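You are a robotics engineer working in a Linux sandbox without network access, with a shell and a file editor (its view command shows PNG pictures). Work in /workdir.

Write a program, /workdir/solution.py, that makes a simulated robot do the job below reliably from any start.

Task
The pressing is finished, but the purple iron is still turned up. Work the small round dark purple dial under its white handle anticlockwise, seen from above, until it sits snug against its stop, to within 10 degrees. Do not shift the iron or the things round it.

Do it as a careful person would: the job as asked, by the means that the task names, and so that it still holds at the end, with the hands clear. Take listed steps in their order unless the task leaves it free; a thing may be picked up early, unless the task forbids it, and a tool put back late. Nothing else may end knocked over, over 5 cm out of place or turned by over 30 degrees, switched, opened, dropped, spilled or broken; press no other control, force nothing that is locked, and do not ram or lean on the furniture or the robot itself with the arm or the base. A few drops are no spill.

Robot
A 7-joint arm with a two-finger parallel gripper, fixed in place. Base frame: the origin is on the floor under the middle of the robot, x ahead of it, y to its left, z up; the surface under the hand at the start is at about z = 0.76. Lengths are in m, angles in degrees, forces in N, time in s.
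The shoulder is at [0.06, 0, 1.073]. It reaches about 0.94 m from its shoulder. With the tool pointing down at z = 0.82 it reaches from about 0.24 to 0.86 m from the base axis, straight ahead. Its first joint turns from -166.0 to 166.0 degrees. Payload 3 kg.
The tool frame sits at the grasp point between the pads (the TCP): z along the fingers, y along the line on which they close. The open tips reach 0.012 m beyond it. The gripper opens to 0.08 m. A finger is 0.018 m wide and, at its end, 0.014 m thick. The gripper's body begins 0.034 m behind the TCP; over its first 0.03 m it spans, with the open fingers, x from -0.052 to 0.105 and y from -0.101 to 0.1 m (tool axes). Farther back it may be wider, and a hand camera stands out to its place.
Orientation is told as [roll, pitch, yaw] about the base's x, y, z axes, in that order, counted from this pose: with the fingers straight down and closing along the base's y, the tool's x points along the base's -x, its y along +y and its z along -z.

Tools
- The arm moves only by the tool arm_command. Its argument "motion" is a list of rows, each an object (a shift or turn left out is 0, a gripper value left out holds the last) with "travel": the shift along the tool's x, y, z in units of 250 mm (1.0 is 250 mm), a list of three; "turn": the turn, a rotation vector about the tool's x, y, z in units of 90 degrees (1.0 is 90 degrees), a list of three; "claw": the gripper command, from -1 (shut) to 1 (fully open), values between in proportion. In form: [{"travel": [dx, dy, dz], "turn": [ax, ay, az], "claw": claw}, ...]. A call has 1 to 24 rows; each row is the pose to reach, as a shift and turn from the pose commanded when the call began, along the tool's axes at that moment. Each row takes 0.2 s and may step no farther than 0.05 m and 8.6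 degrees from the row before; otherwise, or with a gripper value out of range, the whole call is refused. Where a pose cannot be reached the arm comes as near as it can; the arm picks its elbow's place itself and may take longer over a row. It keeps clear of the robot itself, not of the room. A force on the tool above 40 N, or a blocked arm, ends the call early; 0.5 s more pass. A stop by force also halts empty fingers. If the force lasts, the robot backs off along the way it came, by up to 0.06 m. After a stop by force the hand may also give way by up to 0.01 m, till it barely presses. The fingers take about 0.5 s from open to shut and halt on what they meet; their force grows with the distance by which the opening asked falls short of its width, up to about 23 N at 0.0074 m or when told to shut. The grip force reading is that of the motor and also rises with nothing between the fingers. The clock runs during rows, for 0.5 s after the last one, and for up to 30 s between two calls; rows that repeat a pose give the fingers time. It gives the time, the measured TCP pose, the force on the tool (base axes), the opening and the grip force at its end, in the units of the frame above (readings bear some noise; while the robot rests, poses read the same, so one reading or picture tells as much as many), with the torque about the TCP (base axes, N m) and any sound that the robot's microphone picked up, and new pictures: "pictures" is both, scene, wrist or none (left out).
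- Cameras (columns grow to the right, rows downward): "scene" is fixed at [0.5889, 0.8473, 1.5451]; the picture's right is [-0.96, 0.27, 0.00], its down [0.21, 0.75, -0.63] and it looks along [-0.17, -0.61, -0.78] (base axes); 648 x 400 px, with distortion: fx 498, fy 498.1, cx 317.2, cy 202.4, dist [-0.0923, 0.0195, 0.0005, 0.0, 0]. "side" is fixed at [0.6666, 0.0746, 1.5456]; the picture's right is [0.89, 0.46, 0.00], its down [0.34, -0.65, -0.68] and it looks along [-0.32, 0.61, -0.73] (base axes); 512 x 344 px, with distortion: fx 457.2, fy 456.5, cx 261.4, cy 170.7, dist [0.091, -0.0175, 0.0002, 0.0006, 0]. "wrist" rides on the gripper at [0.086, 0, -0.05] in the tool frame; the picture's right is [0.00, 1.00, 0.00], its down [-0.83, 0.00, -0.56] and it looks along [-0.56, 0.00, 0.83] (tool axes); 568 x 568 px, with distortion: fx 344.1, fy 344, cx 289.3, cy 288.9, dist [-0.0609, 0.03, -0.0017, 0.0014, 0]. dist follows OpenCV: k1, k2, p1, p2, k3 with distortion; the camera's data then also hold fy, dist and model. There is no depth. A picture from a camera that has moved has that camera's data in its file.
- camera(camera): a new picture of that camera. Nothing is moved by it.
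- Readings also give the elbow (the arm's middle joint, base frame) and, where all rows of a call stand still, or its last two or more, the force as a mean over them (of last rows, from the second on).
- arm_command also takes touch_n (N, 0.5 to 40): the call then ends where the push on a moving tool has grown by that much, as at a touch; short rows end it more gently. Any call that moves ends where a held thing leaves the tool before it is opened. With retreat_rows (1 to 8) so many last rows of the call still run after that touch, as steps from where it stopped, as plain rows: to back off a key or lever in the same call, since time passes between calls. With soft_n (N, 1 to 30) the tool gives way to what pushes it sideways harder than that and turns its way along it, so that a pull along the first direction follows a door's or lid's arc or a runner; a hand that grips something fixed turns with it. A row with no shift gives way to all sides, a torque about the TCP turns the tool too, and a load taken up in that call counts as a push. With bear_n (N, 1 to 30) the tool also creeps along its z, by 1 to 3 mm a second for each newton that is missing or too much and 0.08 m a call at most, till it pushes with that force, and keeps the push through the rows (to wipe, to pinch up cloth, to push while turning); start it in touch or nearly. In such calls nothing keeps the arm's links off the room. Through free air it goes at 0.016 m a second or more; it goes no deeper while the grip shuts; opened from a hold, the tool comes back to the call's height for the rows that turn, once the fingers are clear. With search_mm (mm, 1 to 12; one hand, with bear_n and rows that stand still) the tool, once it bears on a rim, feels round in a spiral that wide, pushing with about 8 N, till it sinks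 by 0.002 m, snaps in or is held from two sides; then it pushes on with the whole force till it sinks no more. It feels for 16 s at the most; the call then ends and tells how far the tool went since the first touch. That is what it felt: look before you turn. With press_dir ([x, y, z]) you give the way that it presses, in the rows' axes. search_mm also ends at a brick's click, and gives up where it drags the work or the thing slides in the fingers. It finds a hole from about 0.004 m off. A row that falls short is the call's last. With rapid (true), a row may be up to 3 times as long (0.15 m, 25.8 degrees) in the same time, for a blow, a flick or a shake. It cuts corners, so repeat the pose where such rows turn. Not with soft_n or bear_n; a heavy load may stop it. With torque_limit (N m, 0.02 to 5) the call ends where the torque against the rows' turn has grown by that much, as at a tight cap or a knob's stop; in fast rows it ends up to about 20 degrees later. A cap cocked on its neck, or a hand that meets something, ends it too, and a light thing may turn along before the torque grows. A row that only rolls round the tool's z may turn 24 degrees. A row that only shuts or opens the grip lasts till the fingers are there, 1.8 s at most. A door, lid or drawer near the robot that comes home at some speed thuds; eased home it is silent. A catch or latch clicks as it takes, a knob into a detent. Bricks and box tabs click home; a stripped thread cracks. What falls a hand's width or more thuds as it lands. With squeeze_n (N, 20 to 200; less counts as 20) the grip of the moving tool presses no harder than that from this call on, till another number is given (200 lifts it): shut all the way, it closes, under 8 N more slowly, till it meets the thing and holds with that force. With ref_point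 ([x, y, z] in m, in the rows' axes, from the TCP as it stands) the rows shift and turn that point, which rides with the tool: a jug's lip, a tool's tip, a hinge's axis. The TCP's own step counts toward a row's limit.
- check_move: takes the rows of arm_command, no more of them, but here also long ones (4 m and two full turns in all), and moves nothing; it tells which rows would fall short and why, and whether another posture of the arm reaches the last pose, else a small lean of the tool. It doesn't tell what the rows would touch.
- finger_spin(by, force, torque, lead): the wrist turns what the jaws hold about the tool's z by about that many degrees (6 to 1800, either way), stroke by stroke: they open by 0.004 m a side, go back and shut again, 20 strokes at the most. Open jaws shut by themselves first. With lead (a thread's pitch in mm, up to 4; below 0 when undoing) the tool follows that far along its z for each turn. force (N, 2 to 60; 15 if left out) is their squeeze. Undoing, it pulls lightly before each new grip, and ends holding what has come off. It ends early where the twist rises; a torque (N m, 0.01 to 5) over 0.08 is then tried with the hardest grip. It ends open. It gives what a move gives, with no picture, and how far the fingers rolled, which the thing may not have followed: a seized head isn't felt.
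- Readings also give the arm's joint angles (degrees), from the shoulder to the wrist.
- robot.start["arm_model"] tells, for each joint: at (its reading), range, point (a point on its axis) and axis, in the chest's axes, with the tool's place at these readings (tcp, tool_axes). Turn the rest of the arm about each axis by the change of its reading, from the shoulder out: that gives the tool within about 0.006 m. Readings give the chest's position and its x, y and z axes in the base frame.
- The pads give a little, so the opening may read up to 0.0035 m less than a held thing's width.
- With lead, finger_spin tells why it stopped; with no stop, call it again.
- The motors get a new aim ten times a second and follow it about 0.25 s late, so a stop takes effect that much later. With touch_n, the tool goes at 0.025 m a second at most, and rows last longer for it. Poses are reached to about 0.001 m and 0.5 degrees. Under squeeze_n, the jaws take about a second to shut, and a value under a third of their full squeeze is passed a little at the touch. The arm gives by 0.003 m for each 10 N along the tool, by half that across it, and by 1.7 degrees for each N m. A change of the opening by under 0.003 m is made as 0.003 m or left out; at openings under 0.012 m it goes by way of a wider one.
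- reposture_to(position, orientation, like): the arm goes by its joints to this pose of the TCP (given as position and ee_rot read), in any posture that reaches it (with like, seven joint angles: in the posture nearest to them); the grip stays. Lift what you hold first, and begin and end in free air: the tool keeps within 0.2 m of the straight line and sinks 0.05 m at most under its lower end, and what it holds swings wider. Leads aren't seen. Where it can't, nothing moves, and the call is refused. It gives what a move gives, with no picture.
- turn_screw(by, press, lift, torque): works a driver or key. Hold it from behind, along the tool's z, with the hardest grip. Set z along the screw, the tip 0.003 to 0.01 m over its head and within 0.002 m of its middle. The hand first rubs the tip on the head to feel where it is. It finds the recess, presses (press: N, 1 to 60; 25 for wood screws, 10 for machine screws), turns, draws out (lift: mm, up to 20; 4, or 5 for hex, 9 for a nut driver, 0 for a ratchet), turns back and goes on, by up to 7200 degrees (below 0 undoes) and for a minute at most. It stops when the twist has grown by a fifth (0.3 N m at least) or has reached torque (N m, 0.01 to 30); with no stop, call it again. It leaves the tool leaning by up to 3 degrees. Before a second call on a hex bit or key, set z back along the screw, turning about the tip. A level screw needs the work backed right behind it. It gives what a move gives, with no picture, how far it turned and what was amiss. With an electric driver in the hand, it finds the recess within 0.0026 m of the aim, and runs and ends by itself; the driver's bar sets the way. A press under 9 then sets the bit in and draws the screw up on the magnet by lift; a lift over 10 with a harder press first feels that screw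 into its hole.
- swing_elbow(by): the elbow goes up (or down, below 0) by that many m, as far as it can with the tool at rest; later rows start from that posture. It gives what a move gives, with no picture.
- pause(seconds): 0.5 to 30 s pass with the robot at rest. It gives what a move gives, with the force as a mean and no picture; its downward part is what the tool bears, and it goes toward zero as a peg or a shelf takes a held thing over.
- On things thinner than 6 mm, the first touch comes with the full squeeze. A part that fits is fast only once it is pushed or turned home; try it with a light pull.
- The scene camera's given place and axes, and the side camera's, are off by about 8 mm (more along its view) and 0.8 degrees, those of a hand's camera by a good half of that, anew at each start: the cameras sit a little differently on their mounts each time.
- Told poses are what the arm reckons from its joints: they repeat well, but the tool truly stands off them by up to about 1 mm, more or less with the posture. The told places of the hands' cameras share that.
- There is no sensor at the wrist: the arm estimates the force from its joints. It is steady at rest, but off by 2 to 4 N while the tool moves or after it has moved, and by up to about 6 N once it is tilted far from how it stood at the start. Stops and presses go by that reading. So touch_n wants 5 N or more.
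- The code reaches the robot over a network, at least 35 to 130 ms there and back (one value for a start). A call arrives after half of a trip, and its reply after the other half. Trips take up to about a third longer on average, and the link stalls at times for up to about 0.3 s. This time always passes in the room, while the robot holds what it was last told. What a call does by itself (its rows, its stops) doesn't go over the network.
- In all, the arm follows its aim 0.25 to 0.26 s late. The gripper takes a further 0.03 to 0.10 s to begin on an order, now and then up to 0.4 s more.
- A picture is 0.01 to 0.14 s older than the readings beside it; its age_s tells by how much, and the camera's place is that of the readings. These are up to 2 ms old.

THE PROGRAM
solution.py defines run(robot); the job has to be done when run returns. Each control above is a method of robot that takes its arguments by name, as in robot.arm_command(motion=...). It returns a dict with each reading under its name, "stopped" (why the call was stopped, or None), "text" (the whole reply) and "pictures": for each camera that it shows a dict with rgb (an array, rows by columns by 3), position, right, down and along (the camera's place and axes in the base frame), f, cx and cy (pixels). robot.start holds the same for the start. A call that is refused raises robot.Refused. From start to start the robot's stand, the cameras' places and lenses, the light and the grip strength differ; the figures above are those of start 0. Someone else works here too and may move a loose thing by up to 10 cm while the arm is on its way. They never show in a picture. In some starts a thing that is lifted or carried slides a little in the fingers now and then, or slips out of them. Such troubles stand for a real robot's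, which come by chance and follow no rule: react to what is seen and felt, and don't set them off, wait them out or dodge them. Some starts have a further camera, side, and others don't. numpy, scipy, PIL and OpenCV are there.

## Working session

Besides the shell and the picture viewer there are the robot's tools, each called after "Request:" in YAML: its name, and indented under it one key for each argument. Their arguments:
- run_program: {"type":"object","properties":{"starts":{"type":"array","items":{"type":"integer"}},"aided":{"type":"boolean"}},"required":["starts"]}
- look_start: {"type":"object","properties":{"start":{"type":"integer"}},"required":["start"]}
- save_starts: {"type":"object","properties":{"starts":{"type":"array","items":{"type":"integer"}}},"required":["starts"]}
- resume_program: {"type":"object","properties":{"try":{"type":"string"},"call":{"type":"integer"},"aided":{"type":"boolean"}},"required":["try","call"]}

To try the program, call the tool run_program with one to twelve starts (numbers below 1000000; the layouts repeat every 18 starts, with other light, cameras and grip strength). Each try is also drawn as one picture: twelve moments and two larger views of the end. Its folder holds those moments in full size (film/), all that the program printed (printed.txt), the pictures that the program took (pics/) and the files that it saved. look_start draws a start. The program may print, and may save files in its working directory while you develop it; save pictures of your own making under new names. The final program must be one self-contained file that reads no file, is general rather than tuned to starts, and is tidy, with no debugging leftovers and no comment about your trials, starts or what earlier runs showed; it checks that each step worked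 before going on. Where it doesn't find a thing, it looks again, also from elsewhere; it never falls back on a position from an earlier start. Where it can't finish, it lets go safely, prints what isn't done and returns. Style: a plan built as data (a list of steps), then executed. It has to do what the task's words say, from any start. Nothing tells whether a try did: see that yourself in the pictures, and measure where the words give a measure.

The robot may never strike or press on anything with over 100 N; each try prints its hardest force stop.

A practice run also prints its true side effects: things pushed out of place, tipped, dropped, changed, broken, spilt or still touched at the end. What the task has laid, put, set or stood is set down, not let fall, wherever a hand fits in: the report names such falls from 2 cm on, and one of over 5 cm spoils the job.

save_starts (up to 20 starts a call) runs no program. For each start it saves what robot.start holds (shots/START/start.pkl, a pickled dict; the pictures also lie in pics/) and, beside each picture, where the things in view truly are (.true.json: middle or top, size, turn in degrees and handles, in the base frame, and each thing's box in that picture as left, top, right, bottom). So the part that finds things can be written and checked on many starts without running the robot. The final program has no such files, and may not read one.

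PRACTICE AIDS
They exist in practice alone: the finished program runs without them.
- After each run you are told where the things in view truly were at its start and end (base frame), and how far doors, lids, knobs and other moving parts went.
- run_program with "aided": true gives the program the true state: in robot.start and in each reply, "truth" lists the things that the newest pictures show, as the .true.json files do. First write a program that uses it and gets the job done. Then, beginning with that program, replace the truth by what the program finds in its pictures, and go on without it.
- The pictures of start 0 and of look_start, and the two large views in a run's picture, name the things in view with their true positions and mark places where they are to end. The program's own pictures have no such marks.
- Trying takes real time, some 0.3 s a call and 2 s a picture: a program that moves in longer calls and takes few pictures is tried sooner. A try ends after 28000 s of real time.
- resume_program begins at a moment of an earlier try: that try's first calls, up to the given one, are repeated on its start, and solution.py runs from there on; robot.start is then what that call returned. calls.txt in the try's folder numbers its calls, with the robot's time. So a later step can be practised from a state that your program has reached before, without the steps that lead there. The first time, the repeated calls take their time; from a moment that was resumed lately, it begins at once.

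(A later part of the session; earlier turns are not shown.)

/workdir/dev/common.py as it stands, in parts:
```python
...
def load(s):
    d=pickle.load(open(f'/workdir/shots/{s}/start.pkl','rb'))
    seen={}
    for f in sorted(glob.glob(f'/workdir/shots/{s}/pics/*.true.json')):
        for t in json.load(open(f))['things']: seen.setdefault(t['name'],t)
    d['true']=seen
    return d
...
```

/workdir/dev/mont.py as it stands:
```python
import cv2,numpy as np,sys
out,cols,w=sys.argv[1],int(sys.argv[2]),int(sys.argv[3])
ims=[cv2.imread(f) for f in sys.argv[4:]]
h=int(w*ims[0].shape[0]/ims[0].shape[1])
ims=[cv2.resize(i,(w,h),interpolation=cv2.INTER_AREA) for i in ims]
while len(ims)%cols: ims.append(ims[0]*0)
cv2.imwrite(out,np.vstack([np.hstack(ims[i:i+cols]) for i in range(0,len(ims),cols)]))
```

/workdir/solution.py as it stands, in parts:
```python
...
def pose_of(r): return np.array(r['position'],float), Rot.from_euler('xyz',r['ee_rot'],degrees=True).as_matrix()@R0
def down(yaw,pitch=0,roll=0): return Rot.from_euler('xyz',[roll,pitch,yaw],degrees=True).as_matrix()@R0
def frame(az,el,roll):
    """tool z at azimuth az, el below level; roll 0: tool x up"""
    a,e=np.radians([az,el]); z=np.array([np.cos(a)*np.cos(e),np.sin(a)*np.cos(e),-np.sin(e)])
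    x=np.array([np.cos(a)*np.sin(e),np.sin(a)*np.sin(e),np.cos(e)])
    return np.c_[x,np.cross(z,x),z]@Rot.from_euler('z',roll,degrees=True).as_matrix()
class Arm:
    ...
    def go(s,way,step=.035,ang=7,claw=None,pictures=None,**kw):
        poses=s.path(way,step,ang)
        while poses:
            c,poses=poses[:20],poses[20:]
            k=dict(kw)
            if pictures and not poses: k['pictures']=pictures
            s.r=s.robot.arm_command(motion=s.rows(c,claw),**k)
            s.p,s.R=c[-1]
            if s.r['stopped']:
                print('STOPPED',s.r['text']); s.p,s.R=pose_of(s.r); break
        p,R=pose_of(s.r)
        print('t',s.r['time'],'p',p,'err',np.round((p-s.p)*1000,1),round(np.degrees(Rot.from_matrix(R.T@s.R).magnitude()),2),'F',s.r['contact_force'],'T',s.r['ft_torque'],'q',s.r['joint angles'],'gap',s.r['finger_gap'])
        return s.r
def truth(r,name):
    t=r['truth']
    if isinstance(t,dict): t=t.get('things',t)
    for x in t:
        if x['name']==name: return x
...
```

```bash
cd /workdir/dev; cat > kin.py <<'E'
from common import *
exec(open('/workdir/dev/lib.txt').read())
from scipy.optimize import least_squares
M=load(0)['arm_model']; C=np.array([0,0,1.073])
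def fk(q,allp=False):
    R=np.eye(3);t=np.zeros(3);pts=[]
    for i in range(7):
        p=np.array(M['point'][i]);Ri=Rot.from_rotvec(np.array(M['axis'][i])*np.radians(q[i]-M['at'][i])).as_matrix()
        pts.append(R@p+t+C); t=t+R@(p-Ri@p);R=R@Ri
    out=(R@np.array(M['tcp'])+t+C,R@np.array(M['tool_axes']).T)
    return (out,pts) if allp else out
lo,hi=np.array(M['range']).T
def ik(p,R,q0,w=2e-5):
    def f(q):
        a,b=fk(q); return np.r_[(a-p),0.3*Rot.from_matrix(b.T@R).as_rotvec(),w*(q-q0)]
    r=least_squares(f,np.clip(q0,lo+1e-3,hi-1e-3),bounds=(lo,hi)); return r.x,np.linalg.norm(r.fun[:6])
if __name__=='__main__':
  print(fk([3.5, 0.2, 27.0, 116.8, -0.4, 63.2, -59.1]))
  for D in ([.565,.53],[.615,.48],[.665,.53]):
    for el in (45,50,55):
      for q7 in (100,-200):
        R=frame(90,el,0);p=np.r_[D,.849]+[0,-.019,0]-.01*R[:,2]
        q,e=ik(p,R,np.array([30,15,0,110,40,60,q7]))
        print(D,el,np.round(q),round(e,4),np.round(fk(q,1)[1][3],2))
E
python3 kin.py
```

```text
(array([0.53474976, 0.2785214 , 1.08077577]), array([[-3.69221715e-03, -9.99994358e-01, -2.89644779e-04],
       [-9.99978341e-01,  3.69473724e-03, -5.59704471e-03],
       [ 5.59687499e-03,  2.68167468e-04, -9.99985334e-01]]))
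[0.565, 0.53] 45 [ 32.  39.  12. 101.  72.  27.  66.] 0.0 [0.27 0.15 1.27]
[0.565, 0.53] 45 [ -17.   75.   64.  103.  -57.   18. -209.] 0.0 [ 0.38 -0.02  1.12]
[0.565, 0.53] 50 [ 33.  39.  12. 102.  62.  25.  76.] 0.0 [0.27 0.16 1.27]
[0.565, 0.53] 50 [ -14.   69.   61.  103.  -52.   20. -209.] 0.0 [ 0.38 -0.    1.15]
[0.565, 0.53] 55 [ 36.  39.   9. 101.  53.  25.  86.] 0.0 [0.26 0.16 1.27]
[0.565, 0.53] 55 [ -11.   64.   58.  102.  -47.   23. -209.] 0.0 [0.37 0.01 1.17]
[0.615, 0.48] 45 [27. 40. 10. 99. 68. 32. 66.] 0.0 [0.29 0.13 1.26]
[0.615, 0.48] 45 [ -29.   99.   81.   99.  -80.   41. -209.] 0.0012 [ 0.37 -0.08  1.01]
[0.615, 0.48] 50 [28. 40.  9. 99. 60. 31. 74.] 0.0 [0.29 0.14 1.26]
[0.615, 0.48] 50 [ -26.   87.   75.   98.  -70.   37. -209.] 0.0001 [ 0.38 -0.06  1.07]
[0.615, 0.48] 55 [31. 40.  7. 99. 52. 31. 82.] 0.0 [0.28 0.14 1.26]
[0.615, 0.48] 55 [ -22.   79.   70.   98.  -64.   37. -209.] 0.0001 [ 0.38 -0.05  1.11]
[0.665, 0.53] 45 [28. 51. 10. 81. 57. 35. 78.] 0.0 [0.31 0.15 1.21]
[0.665, 0.53] 45 [ -17.   99.   84.   84.  -79.   42. -209.] 0.0204 [ 0.38 -0.01  1.01]
[0.665, 0.53] 50 [31. 51.  7. 81. 50. 35. 86.] 0.0 [0.31 0.16 1.21]
[0.665, 0.53] 50 [ -15.   99.   86.   81.  -81.   48. -209.] 0.0131 [ 0.38 -0.    1.02]
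[0.665, 0.53] 55 [34. 51.  4. 79. 44. 37. 92.] 0.0 [0.3  0.17 1.21]
[0.665, 0.53] 55 [ -13.   99.   88.   78.  -83.   55. -209.] 0.0068 [0.38 0.01 1.02]
```

```bash
cd /workdir; cat dev/lib.txt > solution.py; cat >> solution.py <<'E'
def run(robot):
    a=Arm(robot)
    D=np.array(truth(robot.start,'iron heat dial')['centre'])*[1,1,0]
    def st(r):
        d=truth(r,'iron heat dial'); i=truth(r,'iron')
        print('   dial',d and (d['now'],d['centre']),'iron',i and (i['centre'],i['yaw']), r['stopped'], r.get('sound'))
    a.go([(D+[-.13,-.03,1.10],down(0))],pictures='wrist')
    V=frame(90,35,0)
    a.go([(D+[-.09,-.13,1.03],V)],pictures='both')
    a.go([(D+[-.05,-.15,.95],V)],pictures='both')
    R=frame(90,50,0); x,y,z=R.T
    c=D+[0,-.019,.849]-.010*z
    a.go([(c-.10*z-.03*y,R)],pictures='both',claw=-1)
    a.go([(c-.05*z-.009*y,R)],pictures='both')
    a.go([(c-.012*z-.009*y,R)],pictures='both',step=.01,touch_n=6)
    for k in range(8,-5,-2):
        r=a.go([(c-.001*k*z-.009*y,R)],step=.002)
        if np.dot(r['contact_force'],-z)>6: break
    st(robot.camera(camera='scene'))
    for k in range(6):
        st(a.go([(a.p+.003*y,R)],step=.0015,pictures='scene'))
    st(a.go([(a.p-.008*z,R)],pictures='both'))
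    a.go([(c-.10*z-.03*y,R)],pictures='both')
E
```

```text
(no output)
```

Request:
run_program:
  starts: [2]
  aided: true

```text
start 2: the program ran to its end; ended at 27 s after 22 calls; force stops 0; side effects: none; picture: runs/003_start2/film.png
truly, at the start (base frame, m): iron heat dial middle [0.615, 0.48, 0.844], turned to 120.0 degrees (shut 0.0, open 270.0); spray bottle trigger middle [0.298, 0.403, 0.935], turned to -0.0 degrees (shut 0.0, open 20.0); hand vacuum power button middle [0.644, 0.318, 0.912], slid to -0.0 (shut 0.0, open 0.002); spray bottle middle [0.335, 0.403, 0.87], turned 0.0 degrees; hand vacuum middle [0.564, 0.318, 0.836], turned 0.0 degrees; ink pad lid middle [0.273, 0.318, 0.762], turned to 180.0 degrees (shut 0.0, open 180.0); ink pad middle [0.199, 0.318, 0.766], turned -90.0 degrees; rubber stamp middle [0.205, 0.41, 0.799], turned -10.0 degrees; brown gift box lid middle [0.325, 0.52, 0.79], turned -90.0 degrees; brown gift box middle [0.325, 0.52, 0.777], turned -90.0 degrees; iron middle [0.6, 0.48, 0.841], turned 0.0 degrees
truly, at the end (base frame, m): iron heat dial middle [0.615, 0.482, 0.844], turned to 68.3 degrees (shut 0.0, open 270.0); hand vacuum power button middle [0.644, 0.318, 0.912], slid to -0.0 (shut 0.0, open 0.002); hand vacuum middle [0.564, 0.318, 0.836], turned 0.0 degrees; iron middle [0.601, 0.482, 0.841], turned 0.0 degrees; silicone iron rest middle [0.6, 0.481, 0.762], turned -90.0 degrees; spray bottle middle [0.335, 0.403, 0.87], turned 0.0 degrees; spray bottle trigger middle [0.298, 0.403, 0.935], turned to -0.0 degrees (shut 0.0, open 20.0); brown gift box lid middle [0.325, 0.52, 0.79], turned -90.0 degrees; brown gift box middle [0.325, 0.52, 0.777], turned -90.0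 degrees; linen square middle [0.665, 0.696, 0.773], its own corners [[0.559, 0.797, 0.773], [0.561, 0.602, 0.773], [0.758, 0.603, 0.776], [0.756, 0.797, 0.773]], 100% lying open; desk lamp middle [0.886, 0.355, 0.988], turned -90.0 degrees; wool pressing mat middle [0.66, 0.7, 0.766], turned -90.0 degrees; ink pad lid middle [0.273, 0.318, 0.762], turned to 180.0 degrees (shut 0.0, open 180.0); sponge middle [0.846, 0.657, 0.776]; rubber stamp middle [0.205, 0.41, 0.799], turned -10.0 degrees; desk lamp switch middle [0.958, 0.308, 0.782], slid to -0.0 (shut 0.0, open 0.002)
truly, parts that move: iron heat dial turns from 0 (shut) to 270 (open) degrees: 120 at the start, 65.8 to 120 on the way, 68.3 at the end; spray bottle trigger turns from 0 (shut) to 20 (open) degrees: -0 at the start, -0 to -0 on the way, -0 at the end; hand vacuum power button slides from 0 (shut) to 2 (open) mm: -0 at the start, -0 to -0 on the way, -0 at the end; ink pad lid turns from 0 (shut) to 180 (open) degrees: 180 at the start, 180 to 180 on the way, 180 at the end; desk lamp switch slides from 0 (shut) to 2 (open) mm: -0 at the start, -0 to -0 on the way, -0 at the end

t 15.1 p [0.6058 0.453  0.8586] err [-0.2 -0.3  0.4] 0.22 F [-0.5, 1.3, -0.4] T [-0.11, -0.18, -0.05] q [35.2, 38.2, 1.5, 100.7, 66.0, 33.4, 71.5] gap 0.0
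t 15.9 p [0.6066 0.4537 0.858 ] err [ 0.6 -0.9  1.3] 0.13 F [-1.9, 0.3, 2.7] T [-0.12, -0.23, -0.13] q [35.2, 38.5, 1.5, 100.4, 66.0, 33.4, 71.4] gap 0.0
t 16.6 p [0.6068 0.4539 0.8579] err [ 0.8 -2.   2.8] 0.25 F [-2.5, -2.5, 4.1] T [-0.18, -0.24, -0.18] q [35.3, 38.5, 1.5, 100.3, 66.0, 33.3, 71.5] gap 0.0
t 17.6 p [0.6074 0.4544 0.8578] err [ 1.4 -2.7  4.2] 0.27 F [-3.6, -4.5, 7.8] T [-0.24, -0.22, -0.19] q [35.2, 38.6, 1.6, 100.2, 66.0, 33.2, 71.4] gap 0.0
   dial (116.1, [0.615, 0.48, 0.844]) iron ([0.6, 0.48, 0.841], 0.0) None None
t 18.8 p [0.6102 0.4543 0.8577] err [ 1.2 -2.8  4.1] 0.27 F [-3.6, -4.4, 6.4] T [-0.17, -0.3, -0.21] q [35.2, 38.9, 1.5, 99.7, 65.7, 33.4, 71.7] gap 0.0
   dial (107.8, [0.615, 0.481, 0.844]) iron ([0.6, 0.481, 0.841], 0.0) None None
t 19.9 p [0.6136 0.454  0.8577] err [ 1.6 -3.1  4.1] 0.27 F [-2.5, -2.9, 7.2] T [-0.25, -0.18, -0.19] q [35.1, 39.3, 1.3, 99.0, 65.4, 33.7, 72.0] gap 0.0
   dial (98.5, [0.615, 0.481, 0.844]) iron ([0.6, 0.481, 0.841], 0.0) None None
t 21.1 p [0.6165 0.4544 0.8577] err [ 1.5 -2.7  4.1] 0.32 F [-3.0, -4.4, 8.2] T [-0.18, -0.15, -0.23] q [35.0, 39.7, 1.2, 98.4, 65.0, 34.0, 72.3] gap 0.0
   dial (89.8, [0.615, 0.481, 0.844]) iron ([0.601, 0.481, 0.841], 0.0) None None
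t 22.2 p [0.6201 0.4547 0.8578] err [ 2.1 -2.4  4.2] 0.27 F [-2.2, -2.0, 6.6] T [-0.25, -0.24, -0.18] q [34.9, 40.1, 1.0, 97.7, 64.7, 34.3, 72.6] gap 0.0
   dial (80.1, [0.615, 0.482, 0.844]) iron ([0.601, 0.482, 0.841], 0.0) None None
t 23.4 p [0.6219 0.4552 0.8576] err [ 0.9 -1.9  4. ] 0.19 F [-2.6, -2.2, 6.7] T [-0.2, -0.18, -0.14] q [34.9, 40.4, 0.9, 97.2, 64.5, 34.6, 72.8] gap 0.0
   dial (74.6, [0.615, 0.482, 0.844]) iron ([0.601, 0.482, 0.841], 0.0) None None
t 24.6 p [0.625  0.4556 0.8573] err [ 1.  -1.5  3.7] 0.16 F [-2.1, 0.3, 6.7] T [-0.15, -0.11, -0.07] q [34.8, 40.8, 0.8, 96.4, 64.2, 35.0, 73.0] gap 0.0
   dial (65.8, [0.615, 0.482, 0.844]) iron ([0.601, 0.482, 0.841], 0.0) None None
t 25.3 p [0.6236 0.4515 0.8596] err [-0.4 -0.5 -0.1] 0.1 F [-1.6, 2.9, -0.3] T [-0.13, -0.16, -0.18] q [34.6, 40.0, 0.8, 97.4, 64.2, 35.0, 72.9] gap 0.0
   dial (68.3, [0.615, 0.482, 0.844]) iron ([0.601, 0.482, 0.841], 0.0) None None
t 26.6 p [0.585  0.3898 0.933 ] err [ 0.  -0.5 -0.3] 0.13 F [-2.0, 1.2, -0.8] T [-0.09, -0.15, -0.11] q [32.6, 22.8, -0.4, 114.0, 63.2, 37.5, 72.0] gap 0.0
```

```bash
cd /workdir; cut -c1-190 runs/003_start2/printed.txt | head -14; ls runs/003_start2/pics/*.png; python3 dev/mont.py viz/m.png 4 440 $(ls runs/003_start2/pics/*wrist.png | tail -8)
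```

```text
t 2.1 p [0.4851 0.4496 1.0996] err [ 0.1 -0.4 -0.4] 0.1 F [0.1, -1.2, 0.9] T [0.28, -0.02, 0.03] q [39.4, 11.4, 7.8, 99.6, -1.7, 69.2, 47.7] gap 0.08
t 5.7 p [0.5251 0.3491 1.0302] err [ 0.1 -0.9  0.2] 0.3 F [-3.2, 2.6, -0.5] T [-0.3, -0.16, -0.24] q [25.0, 3.2, 2.9, 129.5, 77.5, 47.6, 61.1] gap 0.08
t 6.9 p [0.5647 0.33   0.9497] err [-0.3  0.  -0.3] 0.1 F [-2.7, 1.4, -0.3] T [-0.18, -0.26, -0.22] q [22.2, 15.9, 1.6, 123.9, 80.9, 48.9, 51.1] gap 0.08
t 8.2 p [0.5851 0.3907 0.9331] err [ 0.1  0.4 -0.2] 0.34 F [-1.0, 2.4, -1.1] T [-0.11, -0.13, -0.16] q [33.4, 22.9, -1.4, 113.8, 64.0, 38.2, 71.5] gap 0.0
t 9.2 p [0.6052 0.422  0.8956] err [-0.8 -0.4  0.6] 0.22 F [-1.5, 0.4, -1.2] T [-0.12, -0.23, -0.14] q [34.1, 31.6, -0.3, 105.8, 64.3, 36.4, 72.0] gap 0.0
t 11.3 p [0.6062 0.4471 0.866 ] err [0.2 0.2 0.1] 0.2 F [0.5, 1.7, -0.2] T [-0.17, -0.07, 0.04] q [35.0, 36.9, 1.1, 101.7, 65.7, 34.0, 71.6] gap 0.0
t 12.5 p [0.6059 0.4492 0.8631] err [-0.1 -0.2  0.3] 0.22 F [-1.6, 1.8, -0.2] T [-0.18, -0.22, -0.08] q [35.1, 37.4, 1.3, 101.3, 65.8, 33.7, 71.5] gap 0.0
t 13.4 p [0.6063 0.4508 0.861 ] err [ 0.3  0.1 -0.3] 0.22 F [-0.4, 2.5, 0.4] T [-0.3, -0.19, 0.04] q [35.1, 37.8, 1.4, 101.0, 65.8, 33.6, 71.5] gap 0.0
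t 14.2 p [0.606  0.4519 0.8597] err [ 0.  -0.1 -0. ] 0.2 F [-0.1, 1.5, 0.0] T [-0.27, -0.15, -0.02] q [35.2, 38.0, 1.5, 100.8, 65.9, 33.5, 71.5] gap 0.0
t 15.1 p [0.6058 0.453  0.8586] err [-0.2 -0.3  0.4] 0.22 F [-0.5, 1.3, -0.4] T [-0.11, -0.18, -0.05] q [35.2, 38.2, 1.5, 100.7, 66.0, 33.4, 71.5] gap 0.0
t 15.9 p [0.6066 0.4537 0.858 ] err [ 0.6 -0.9  1.3] 0.13 F [-1.9, 0.3, 2.7] T [-0.12, -0.23, -0.13] q [35.2, 38.5, 1.5, 100.4, 66.0, 33.4, 71.4] gap 0.0
t 16.6 p [0.6068 0.4539 0.8579] err [ 0.8 -2.   2.8] 0.25 F [-2.5, -2.5, 4.1] T [-0.18, -0.24, -0.18] q [35.3, 38.5, 1.5, 100.3, 66.0, 33.3, 71.5] gap 0.0
t 17.6 p [0.6074 0.4544 0.8578] err [ 1.4 -2.7  4.2] 0.27 F [-3.6, -4.5, 7.8] T [-0.24, -0.22, -0.19] q [35.2, 38.6, 1.6, 100.2, 66.0, 33.2, 71.4] gap 0.0
   dial (116.1, [0.615, 0.48, 0.844]) iron ([0.6, 0.48, 0.841], 0.0) None None
runs/003_start2/pics/000_scene.png
runs/003_start2/pics/000_side.png
runs/003_start2/pics/000_wrist.png
runs/003_start2/pics/001_wrist.png
runs/003_start2/pics/002_scene.png
runs/003_start2/pics/002_wrist.png
runs/003_start2/pics/003_scene.png
runs/003_start2/pics/003_wrist.png
runs/003_start2/pics/004_scene.png
runs/003_start2/pics/004_wrist.png
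runs/003_start2/pics/005_scene.png
runs/003_start2/pics/005_wrist.png
runs/003_start2/pics/006_scene.png
runs/003_start2/pics/006_wrist.png
runs/003_start2/pics/015_scene.png
runs/003_start2/pics/016_scene.png
runs/003_start2/pics/017_scene.png
runs/003_start2/pics/018_scene.png
runs/003_start2/pics/019_scene.png
runs/003_start2/pics/020_scene.png
runs/003_start2/pics/021_scene.png
runs/003_start2/pics/022_scene.png
runs/003_start2/pics/022_wrist.png
runs/003_start2/pics/023_scene.png
runs/003_start2/pics/023_wrist.png
```

View /workdir/viz/m.png

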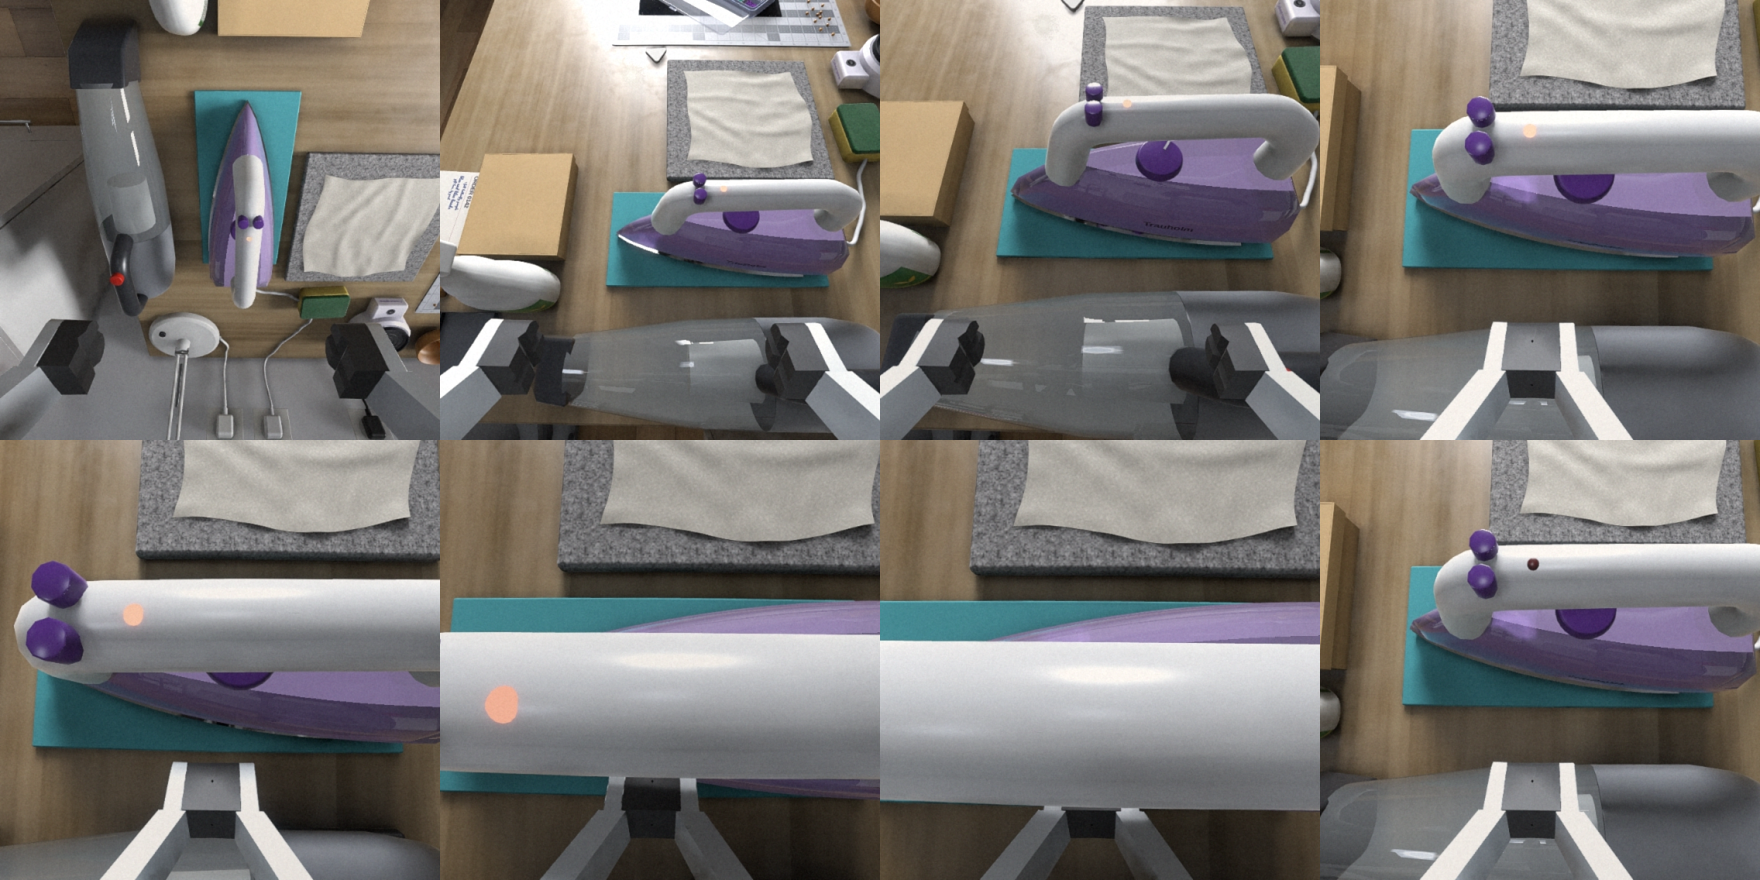

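View /workdir/runs/003_start2/film.png

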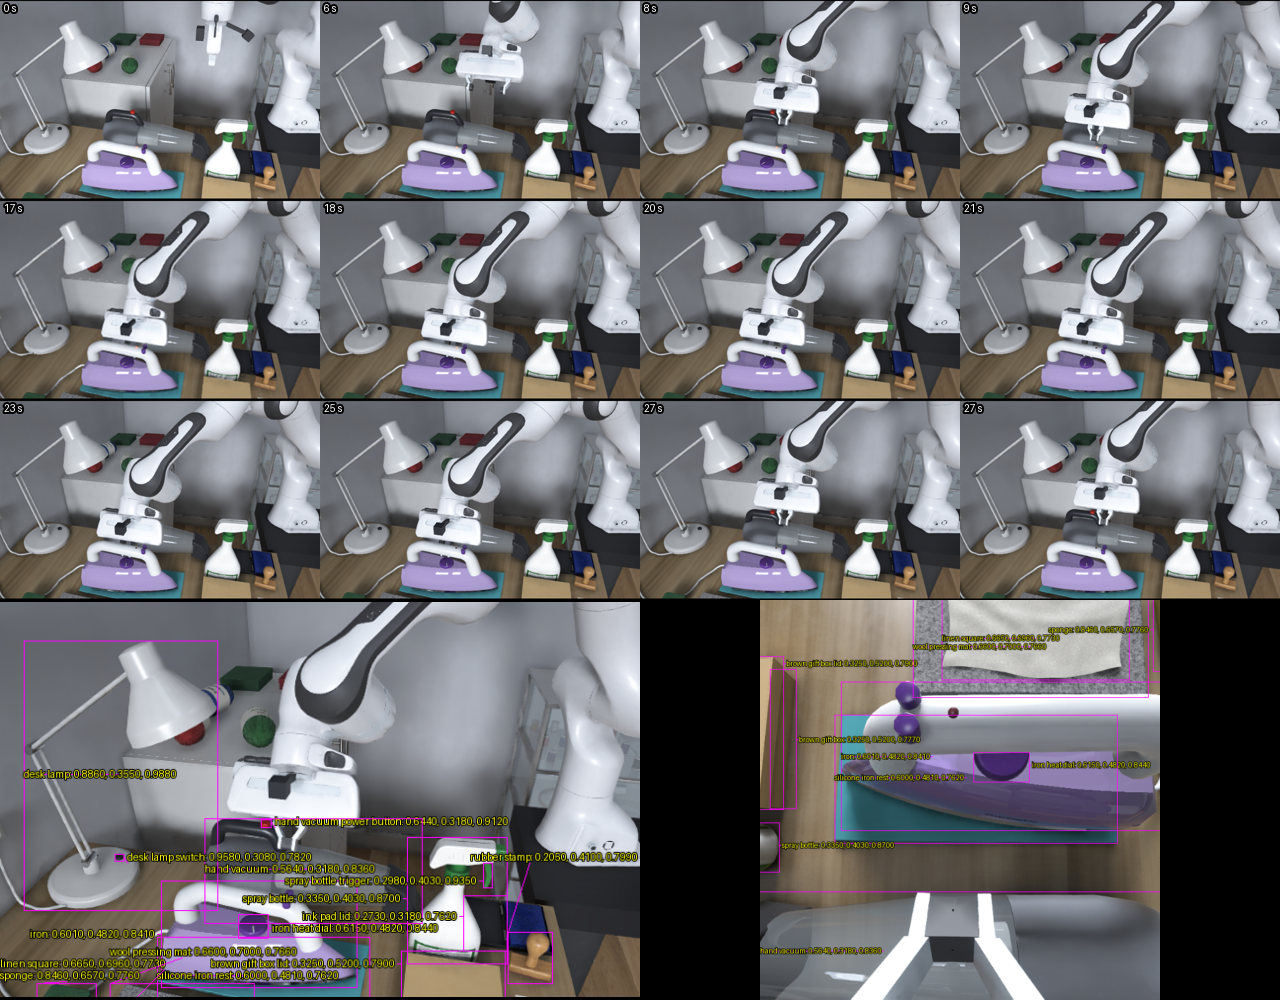

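```bash
cd /workdir; sed -i "s/^        print('t',s.r/        if not getattr(s,'quiet',0): print('t',s.r/" dev/lib.txt; cat dev/lib.txt > solution.py; cat >> solution.py <<'E'
def run(robot):
    a=Arm(robot); a.quiet=1
    D=np.array(truth(robot.start,'iron heat dial')['centre'])*[1,1,0]
    def st(r,tag=''):
        d=truth(r,'iron heat dial'); i=truth(r,'iron'); p,_=pose_of(r)
        print(tag,'dial',d and (d['now'],d['centre']),'iron',i and (i['centre'],i['yaw']), r['stopped'], r.get('sound'),'lag',np.round(a.R.T@(a.p-p)*1000,1),'F',np.round(a.R.T@r['contact_force'],1))
    a.go([(D+[-.13,-.03,1.10],down(0))])
    V=frame(90,35,0)
    a.go([(D+[-.09,-.13,1.03],V)])
    R=frame(90,50,0); x,y,z=R.T
    c=D+[0,-.019,.849]-.0115*z
    a.go([(c-.10*z-.03*y,R)],claw=-1)
    st(a.go([(c-.05*z,R)],pictures='both'))
    def stroke(depth,sg,L=.010):
        a.go([(c-.005*z-sg*L*y,R)],step=.01)
        r=a.go([(c+depth*z-sg*L*y,R)],step=.002,pictures='scene'); st(r,f'  in {depth}')
        r=a.go([(c+depth*z+sg*L*y,R)],step=.004,pictures='scene'); st(r,f'  end')
        r=a.go([(c-.005*z+sg*(L+.002)*y,R)],step=.002,pictures='scene'); st(r,f'  out')
    for depth in (.0005,.001,.0015,.002):
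        stroke(depth,1); stroke(depth,-1)
    st(a.go([(c-.05*z,R)],pictures='both'))
    for k in range(6): stroke(.002,1)
    st(a.go([(c-.05*z,R)],pictures='both'))
    a.go([(c-.10*z-.03*y,R),(D+[-.05,-.15,.95],V)],pictures='both')
E
```

```text
(no output)
```

Request:
run_program:
  starts: [2]
  aided: true

```text
start 2: the program ran to its end; ended at 88 s after 63 calls; force stops 0; side effects: none; picture: runs/004_start2/film.png
truly, at the start (base frame, m): iron heat dial middle [0.615, 0.48, 0.844], turned to 120.0 degrees (shut 0.0, open 270.0); spray bottle trigger middle [0.298, 0.403, 0.935], turned to -0.0 degrees (shut 0.0, open 20.0); hand vacuum power button middle [0.644, 0.318, 0.912], slid to -0.0 (shut 0.0, open 0.002); spray bottle middle [0.335, 0.403, 0.87], turned 0.0 degrees; hand vacuum middle [0.564, 0.318, 0.836], turned 0.0 degrees; ink pad lid middle [0.273, 0.318, 0.762], turned to 180.0 degrees (shut 0.0, open 180.0); ink pad middle [0.199, 0.318, 0.766], turned -90.0 degrees; rubber stamp middle [0.205, 0.41, 0.799], turned -10.0 degrees; brown gift box lid middle [0.325, 0.52, 0.79], turned -90.0 degrees; brown gift box middle [0.325, 0.52, 0.777], turned -90.0 degrees; iron middle [0.6, 0.48, 0.841], turned 0.0 degrees
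truly, at the end (base frame, m): iron heat dial middle [0.616, 0.483, 0.844], turned to 0.0 degrees (shut 0.0, open 270.0); hand vacuum power button middle [0.644, 0.318, 0.912], slid to -0.0 (shut 0.0, open 0.002); hand vacuum middle [0.564, 0.318, 0.836], turned 0.0 degrees; iron middle [0.601, 0.482, 0.841], turned 0.0 degrees; silicone iron rest middle [0.601, 0.481, 0.762], turned -90.0 degrees; spray bottle middle [0.335, 0.403, 0.87], turned 0.0 degrees; spray bottle trigger middle [0.298, 0.403, 0.935], turned to -0.0 degrees (shut 0.0, open 20.0); brown gift box lid middle [0.325, 0.52, 0.79], turned -90.0 degrees; ink pad lid middle [0.273, 0.318, 0.762], turned to 180.0 degrees (shut 0.0, open 180.0); brown gift box middle [0.325, 0.52, 0.777], turned -90.0 degrees; desk lamp middle [0.886, 0.355, 0.988], turned -90.0 degrees; rubber stamp middle [0.205, 0.41, 0.799], turned -10.0 degrees; ink pad middle [0.199, 0.318, 0.766], turned -90.0 degrees; linen square middle [0.665, 0.696, 0.773], its own corners [[0.559, 0.797, 0.773], [0.561, 0.602, 0.773], [0.758, 0.603, 0.776], [0.756, 0.797, 0.773]], 100% lying open; wool pressing mat middle [0.66, 0.7, 0.766], turned -90.0 degrees; desk lamp switch middle [0.958, 0.308, 0.782], slid to -0.0 (shut 0.0, open 0.002)
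truly, parts that move: iron heat dial turns from 0 (shut) to 270 (open) degrees: 120 at the start, 0 to 120 on the way, 0 at the end; spray bottle trigger turns from 0 (shut) to 20 (open) degrees: -0 at the start, -0 to -0 on the way, -0 at the end; hand vacuum power button slides from 0 (shut) to 2 (open) mm: -0 at the start, -0 to -0 on the way, -0 at the end; ink pad lid turns from 0 (shut) to 180 (open) degrees: 180 at the start, 180 to 180 on the way, 180 at the end; desk lamp switch slides from 0 (shut) to 2 (open) mm: -0 at the start, -0 to -0 on the way, -0 at the end
4] F [ 0.1 -0.6  2.3]
 dial (117.6, [0.615, 0.482, 0.844]) iron ([0.6, 0.481, 0.841], 0.0) None None lag [ 0.3 -0.1 -0.3] F [-0.  -1.3  1.1]
  in 0.002 dial (116.9, [0.615, 0.482, 0.844]) iron ([0.6, 0.481, 0.841], 0.0) None None lag [ 0.4 -0.5  1.1] F [-1.  -2.  -0.6]
  end dial (63.6, [0.615, 0.482, 0.844]) iron ([0.6, 0.482, 0.841], 0.0) None None lag [-0.1  0.5  0.7] F [ 1.5 -3.7  0.1]
  out dial (61.4, [0.615, 0.482, 0.844]) iron ([0.6, 0.482, 0.841], 0.0) None None lag [ 0.2 -0.   0.2] F [ 1.7 -1.   0.4]
  in 0.002 dial (61.4, [0.615, 0.482, 0.844]) iron ([0.6, 0.482, 0.841], 0.0) None None lag [0.1 0.1 0.9] F [-0.1 -1.4  0. ]
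  end dial (6.3, [0.615, 0.482, 0.844]) iron ([0.6, 0.482, 0.841], 0.0) None None lag [-0.1  0.3  0.7] F [ 2.3 -2.3 -0.8]
  out dial (0.0, [0.615, 0.482, 0.844]) iron ([0.6, 0.482, 0.841], 0.0) None None lag [ 0.  -0.2  0.2] F [ 0.4 -1.6  2.2]
  in 0.002 dial (0.1, [0.615, 0.482, 0.844]) iron ([0.6, 0.482, 0.841], 0.0) None None lag [ 0.6 -0.4  1.1] F [ 0.4 -1.6  1.7]
  end dial (-0.0, [0.615, 0.482, 0.844]) iron ([0.601, 0.482, 0.841], 0.0) None None lag [0.1 0.9 0.5] F [ 2.6 -4.7 -1.5]
  out dial (0.0, [0.615, 0.482, 0.844]) iron ([0.601, 0.482, 0.841], 0.0) None None lag [ 0.3 -0.3  0.3] F [ 1.3 -2.4  1.3]
  in 0.002 dial (-0.0, [0.615, 0.482, 0.844]) iron ([0.601, 0.482, 0.841], 0.0) None None lag [-0.  -0.1  0.8] F [ 0.9 -2.6 -1.1]
  end dial (-0.0, [0.616, 0.482, 0.844]) iron ([0.601, 0.482, 0.841], 0.0) None None lag [-0.2  0.8  0.4] F [ 1.9 -5.  -0.9]
  out dial (0.0, [0.616, 0.482, 0.844]) iron ([0.601, 0.482, 0.841], 0.0) None None lag [ 0.1 -0.   0.3] F [ 0.  -1.5  1.3]
  in 0.002 dial (0.1, [0.616, 0.482, 0.844]) iron ([0.601, 0.482, 0.841], 0.0) None None lag [-0.1 -0.4  0.7] F [ 1.4 -0.9 -0.3]
  end dial (-0.0, [0.616, 0.483, 0.844]) iron ([0.601, 0.482, 0.841], 0.0) None None lag [0.2 0.4 0.4] F [ 1.8 -3.8  0.2]
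  out dial (0.0, [0.616, 0.483, 0.844]) iron ([0.601, 0.482, 0.841], 0.0) None None lag [ 0.6 -0.8  0.4] F [ 0.5 -1.3  2.4]
  in 0.002 dial (0.0, [0.616, 0.482, 0.844]) iron ([0.601, 0.482, 0.841], 0.0) None None lag [-0.  -0.1  0.7] F [ 2.4 -0.5 -1.2]
  end dial (-0.0, [0.616, 0.483, 0.844]) iron ([0.601, 0.482, 0.841], 0.0) None None lag [0.6 0.1 0.4] F [ 1.1 -4.2 -0.1]
  out dial (0.0, [0.616, 0.483, 0.844]) iron ([0.601, 0.482, 0.841], 0.0) None None lag [0.1 0.1 0.2] F [ 1.1 -1.4  1.8]
 dial (0.0, [0.616, 0.483, 0.844]) iron ([0.601, 0.482, 0.841], 0.0) None None lag [0.3 0.1 0.2] F [ 0.4 -1.9  2.4]
```

```bash
cd /workdir; cat runs/004_start2/printed.txt | sed 's/None None//'
```

```text
 dial (120.0, [0.615, 0.48, 0.844]) iron ([0.6, 0.48, 0.841], 0.0)  lag [-0.2 -0.2  0.3] F [ 1.8 -2.1  1.3]
  in 0.0005 dial (119.1, [0.615, 0.48, 0.844]) iron ([0.6, 0.48, 0.841], 0.0)  lag [ 0.2 -0.5  0.6] F [ 0.4 -1.9 -2. ]
  end dial (68.7, [0.615, 0.48, 0.844]) iron ([0.6, 0.48, 0.841], 0.0)  lag [0.2 0.1 0.7] F [ 0.2 -3.4  0.6]
  out dial (68.6, [0.615, 0.48, 0.844]) iron ([0.6, 0.48, 0.841], 0.0)  lag [-0.1 -0.1  0.3] F [ 1.4 -2.   1.9]
  in 0.0005 dial (68.7, [0.615, 0.48, 0.844]) iron ([0.6, 0.48, 0.841], 0.0)  lag [ 0.2 -0.3  0.8] F [-1.2 -0.1 -0.6]
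  end dial (114.6, [0.615, 0.48, 0.844]) iron ([0.6, 0.48, 0.841], 0.0)  lag [ 0.1 -0.5  0.7] F [ 0.9 -0.8  0.3]
  out dial (116.5, [0.615, 0.48, 0.844]) iron ([0.6, 0.48, 0.841], 0.0)  lag [ 0.2 -0.5  0. ] F [ 2.3 -2.2  1.9]
  in 0.001 dial (114.3, [0.615, 0.48, 0.844]) iron ([0.6, 0.48, 0.841], 0.0)  lag [-0.  -0.9  0.9] F [-0.8 -1.3 -1.7]
  end dial (61.4, [0.615, 0.48, 0.844]) iron ([0.6, 0.48, 0.841], 0.0)  lag [-0.2  0.3  0.7] F [-0.2 -1.3  0.2]
  out dial (59.6, [0.615, 0.481, 0.844]) iron ([0.6, 0.48, 0.841], 0.0)  lag [0.2 0.3 0. ] F [ 0.6 -2.2  2.2]
  in 0.001 dial (59.1, [0.615, 0.481, 0.844]) iron ([0.6, 0.48, 0.841], 0.0)  lag [-0.  -0.4  0.7] F [ 0.1 -1.2 -2. ]
  end dial (112.3, [0.615, 0.481, 0.844]) iron ([0.6, 0.481, 0.841], 0.0)  lag [ 0.4 -0.2  1. ] F [-1.7 -1.3 -0.5]
  out dial (115.1, [0.615, 0.481, 0.844]) iron ([0.6, 0.481, 0.841], 0.0)  lag [ 0.  -0.3  0.1] F [ 1.1 -1.   1.8]
  in 0.0015 dial (114.1, [0.615, 0.481, 0.844]) iron ([0.6, 0.481, 0.841], 0.0)  lag [ 0.2 -0.1  1. ] F [ 1.6 -2.9 -3. ]
  end dial (59.1, [0.615, 0.481, 0.844]) iron ([0.6, 0.481, 0.841], 0.0)  lag [-0.3  0.3  1. ] F [ 2.1 -2.9 -0.8]
  out dial (57.6, [0.615, 0.481, 0.844]) iron ([0.6, 0.481, 0.841], 0.0)  lag [-0.1  0.1  0.5] F [ 0.4 -2.1  2.8]
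  in 0.0015 dial (57.9, [0.615, 0.481, 0.844]) iron ([0.6, 0.481, 0.841], 0.0)  lag [ 0.1 -0.5  0.9] F [ 0.1 -0.4 -1.2]
  end dial (112.7, [0.615, 0.481, 0.844]) iron ([0.6, 0.481, 0.841], 0.0)  lag [ 0.6 -0.1  0.8] F [-1.5 -0.2  1.3]
  out dial (114.7, [0.615, 0.481, 0.844]) iron ([0.6, 0.481, 0.841], 0.0)  lag [-0.3  0.3 -0.2] F [ 0.8 -1.8  2.3]
  in 0.002 dial (114.4, [0.615, 0.481, 0.844]) iron ([0.6, 0.481, 0.841], 0.0)  lag [ 0.2 -0.5  1.3] F [ 0.5 -1.2 -1.3]
  end dial (60.6, [0.615, 0.481, 0.844]) iron ([0.6, 0.481, 0.841], 0.0)  lag [-0.6  0.4  1.1] F [ 1.4 -1.4 -1.5]
  out dial (60.9, [0.615, 0.481, 0.844]) iron ([0.6, 0.481, 0.841], 0.0)  lag [ 0.   0.2 -0. ] F [ 0.4 -0.7  1.1]
  in 0.002 dial (58.7, [0.615, 0.481, 0.844]) iron ([0.6, 0.481, 0.841], 0.0)  lag [ 0.3 -0.5  1.1] F [ 0.9 -2.4 -1.4]
  end dial (113.1, [0.615, 0.482, 0.844]) iron ([0.6, 0.481, 0.841], 0.0)  lag [ 0.4 -0.8  0.9] F [ 0.6  0.4 -0.3]
  out dial (117.6, [0.615, 0.482, 0.844]) iron ([0.6, 0.481, 0.841], 0.0)  lag [0.5 0.3 0.4] F [ 0.1 -0.6  2.3]
 dial (117.6, [0.615, 0.482, 0.844]) iron ([0.6, 0.481, 0.841], 0.0)  lag [ 0.3 -0.1 -0.3] F [-0.  -1.3  1.1]
  in 0.002 dial (116.9, [0.615, 0.482, 0.844]) iron ([0.6, 0.481, 0.841], 0.0)  lag [ 0.4 -0.5  1.1] F [-1.  -2.  -0.6]
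  end dial (63.6, [0.615, 0.482, 0.844]) iron ([0.6, 0.482, 0.841], 0.0)  lag [-0.1  0.5  0.7] F [ 1.5 -3.7  0.1]
  out dial (61.4, [0.615, 0.482, 0.844]) iron ([0.6, 0.482, 0.841], 0.0)  lag [ 0.2 -0.   0.2] F [ 1.7 -1.   0.4]
  in 0.002 dial (61.4, [0.615, 0.482, 0.844]) iron ([0.6, 0.482, 0.841], 0.0)  lag [0.1 0.1 0.9] F [-0.1 -1.4  0. ]
  end dial (6.3, [0.615, 0.482, 0.844]) iron ([0.6, 0.482, 0.841], 0.0)  lag [-0.1  0.3  0.7] F [ 2.3 -2.3 -0.8]
  out dial (0.0, [0.615, 0.482, 0.844]) iron ([0.6, 0.482, 0.841], 0.0)  lag [ 0.  -0.2  0.2] F [ 0.4 -1.6  2.2]
  in 0.002 dial (0.1, [0.615, 0.482, 0.844]) iron ([0.6, 0.482, 0.841], 0.0)  lag [ 0.6 -0.4  1.1] F [ 0.4 -1.6  1.7]
  end dial (-0.0, [0.615, 0.482, 0.844]) iron ([0.601, 0.482, 0.841], 0.0)  lag [0.1 0.9 0.5] F [ 2.6 -4.7 -1.5]
  out dial (0.0, [0.615, 0.482, 0.844]) iron ([0.601, 0.482, 0.841], 0.0)  lag [ 0.3 -0.3  0.3] F [ 1.3 -2.4  1.3]
  in 0.002 dial (-0.0, [0.615, 0.482, 0.844]) iron ([0.601, 0.482, 0.841], 0.0)  lag [-0.  -0.1  0.8] F [ 0.9 -2.6 -1.1]
  end dial (-0.0, [0.616, 0.482, 0.844]) iron ([0.601, 0.482, 0.841], 0.0)  lag [-0.2  0.8  0.4] F [ 1.9 -5.  -0.9]
  out dial (0.0, [0.616, 0.482, 0.844]) iron ([0.601, 0.482, 0.841], 0.0)  lag [ 0.1 -0.   0.3] F [ 0.  -1.5  1.3]
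  in 0.002 dial (0.1, [0.616, 0.482, 0.844]) iron ([0.601, 0.482, 0.841], 0.0)  lag [-0.1 -0.4  0.7] F [ 1.4 -0.9 -0.3]
  end dial (-0.0, [0.616, 0.483, 0.844]) iron ([0.601, 0.482, 0.841], 0.0)  lag [0.2 0.4 0.4] F [ 1.8 -3.8  0.2]
  out dial (0.0, [0.616, 0.483, 0.844]) iron ([0.601, 0.482, 0.841], 0.0)  lag [ 0.6 -0.8  0.4] F [ 0.5 -1.3  2.4]
  in 0.002 dial (0.0, [0.616, 0.482, 0.844]) iron ([0.601, 0.482, 0.841], 0.0)  lag [-0.  -0.1  0.7] F [ 2.4 -0.5 -1.2]
  end dial (-0.0, [0.616, 0.483, 0.844]) iron ([0.601, 0.482, 0.841], 0.0)  lag [0.6 0.1 0.4] F [ 1.1 -4.2 -0.1]
  out dial (0.0, [0.616, 0.483, 0.844]) iron ([0.601, 0.482, 0.841], 0.0)  lag [0.1 0.1 0.2] F [ 1.1 -1.4  1.8]
 dial (0.0, [0.616, 0.483, 0.844]) iron ([0.601, 0.482, 0.841], 0.0)  lag [0.3 0.1 0.2] F [ 0.4 -1.9  2.4]
```

```bash
cd /workdir; cat dev/lib.txt > solution.py; cat >> solution.py <<'E'
def run(robot):
    a=Arm(robot); a.quiet=1
    known={}; log=[]
    def note(r,tag):
        for t in r['truth']:
            c=np.array(t['centre'])
            if t['name'] in known and np.linalg.norm(c-known[t['name']])>.0025: print('MOVED',tag,r['time'],t['name'],known[t['name']],c,t.get('yaw'))
            known[t['name']]=c
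        log.append((tag,r))
        return known['iron heat dial']*[1,1,0]
    D=note(robot.start,'start')
    D=note(a.go([(D+[-.13,-.03,1.10],down(0))],pictures='both'),'over')
    D=note(a.go([(D+[-.06,-.07,1.03],down(60)),(D+[-.06,-.07,.97],down(60))],pictures='wrist'),'cross')
    V=frame(90,35,0)
    D=note(a.go([(D+[-.09,-.08,1.04],down(0)),(D+[-.07,-.14,1.02],V),(D+[-.05,-.16,.96],V)],pictures='both',claw=-1),'look')
    R=frame(90,50,0); x,y,z=R.T
    c=D+[0,-.019,.849]-.0115*z
    D=note(a.go([(c-.09*z-.02*y,R)],pictures='wrist'),'near')
    c=D+[0,-.019,.849]-.0115*z
    a.go([(c-.03*z,R)],touch_n=8)
    a.go([(c-.005*z,R)],step=.005,touch_n=6)
    for k in range(10):
        r=a.go([(a.p+.001*z,R)]); p,_=pose_of(r)
        if (a.p-p)@z>.0012: break
    c=c+z*((p-c)@z); print('touch',k,(a.p-p)@z,c-D)
    L=.010
    for n in (1,1,1):
        way=[(c-.09*z-.02*y,R),(c-.02*z,R)] if np.linalg.norm(a.p-c)>.05 else []
        if way: a.go(way)
        for i in range(n):
            a.go([(c-.004*z,R),(c-.004*z-L*y,R)],step=.01)
            a.go([(c+.001*z-L*y,R),(c+.001*z+L*y,R),(c-.004*z+(L+.002)*y,R)],step=.004)
        note(a.go([(c-.09*z-.02*y,R),(D+[-.05,-.16,.96],V)],pictures='wrist'),'check')
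        print(truth(a.r,'iron heat dial')['now'],end=' ')
    note(a.go([(D+[-.08,-.16,1.06],V)],pictures='both'),'end')
    pickle.dump(log,open('log.pkl','wb'))
E
```

```text
(no output)
```

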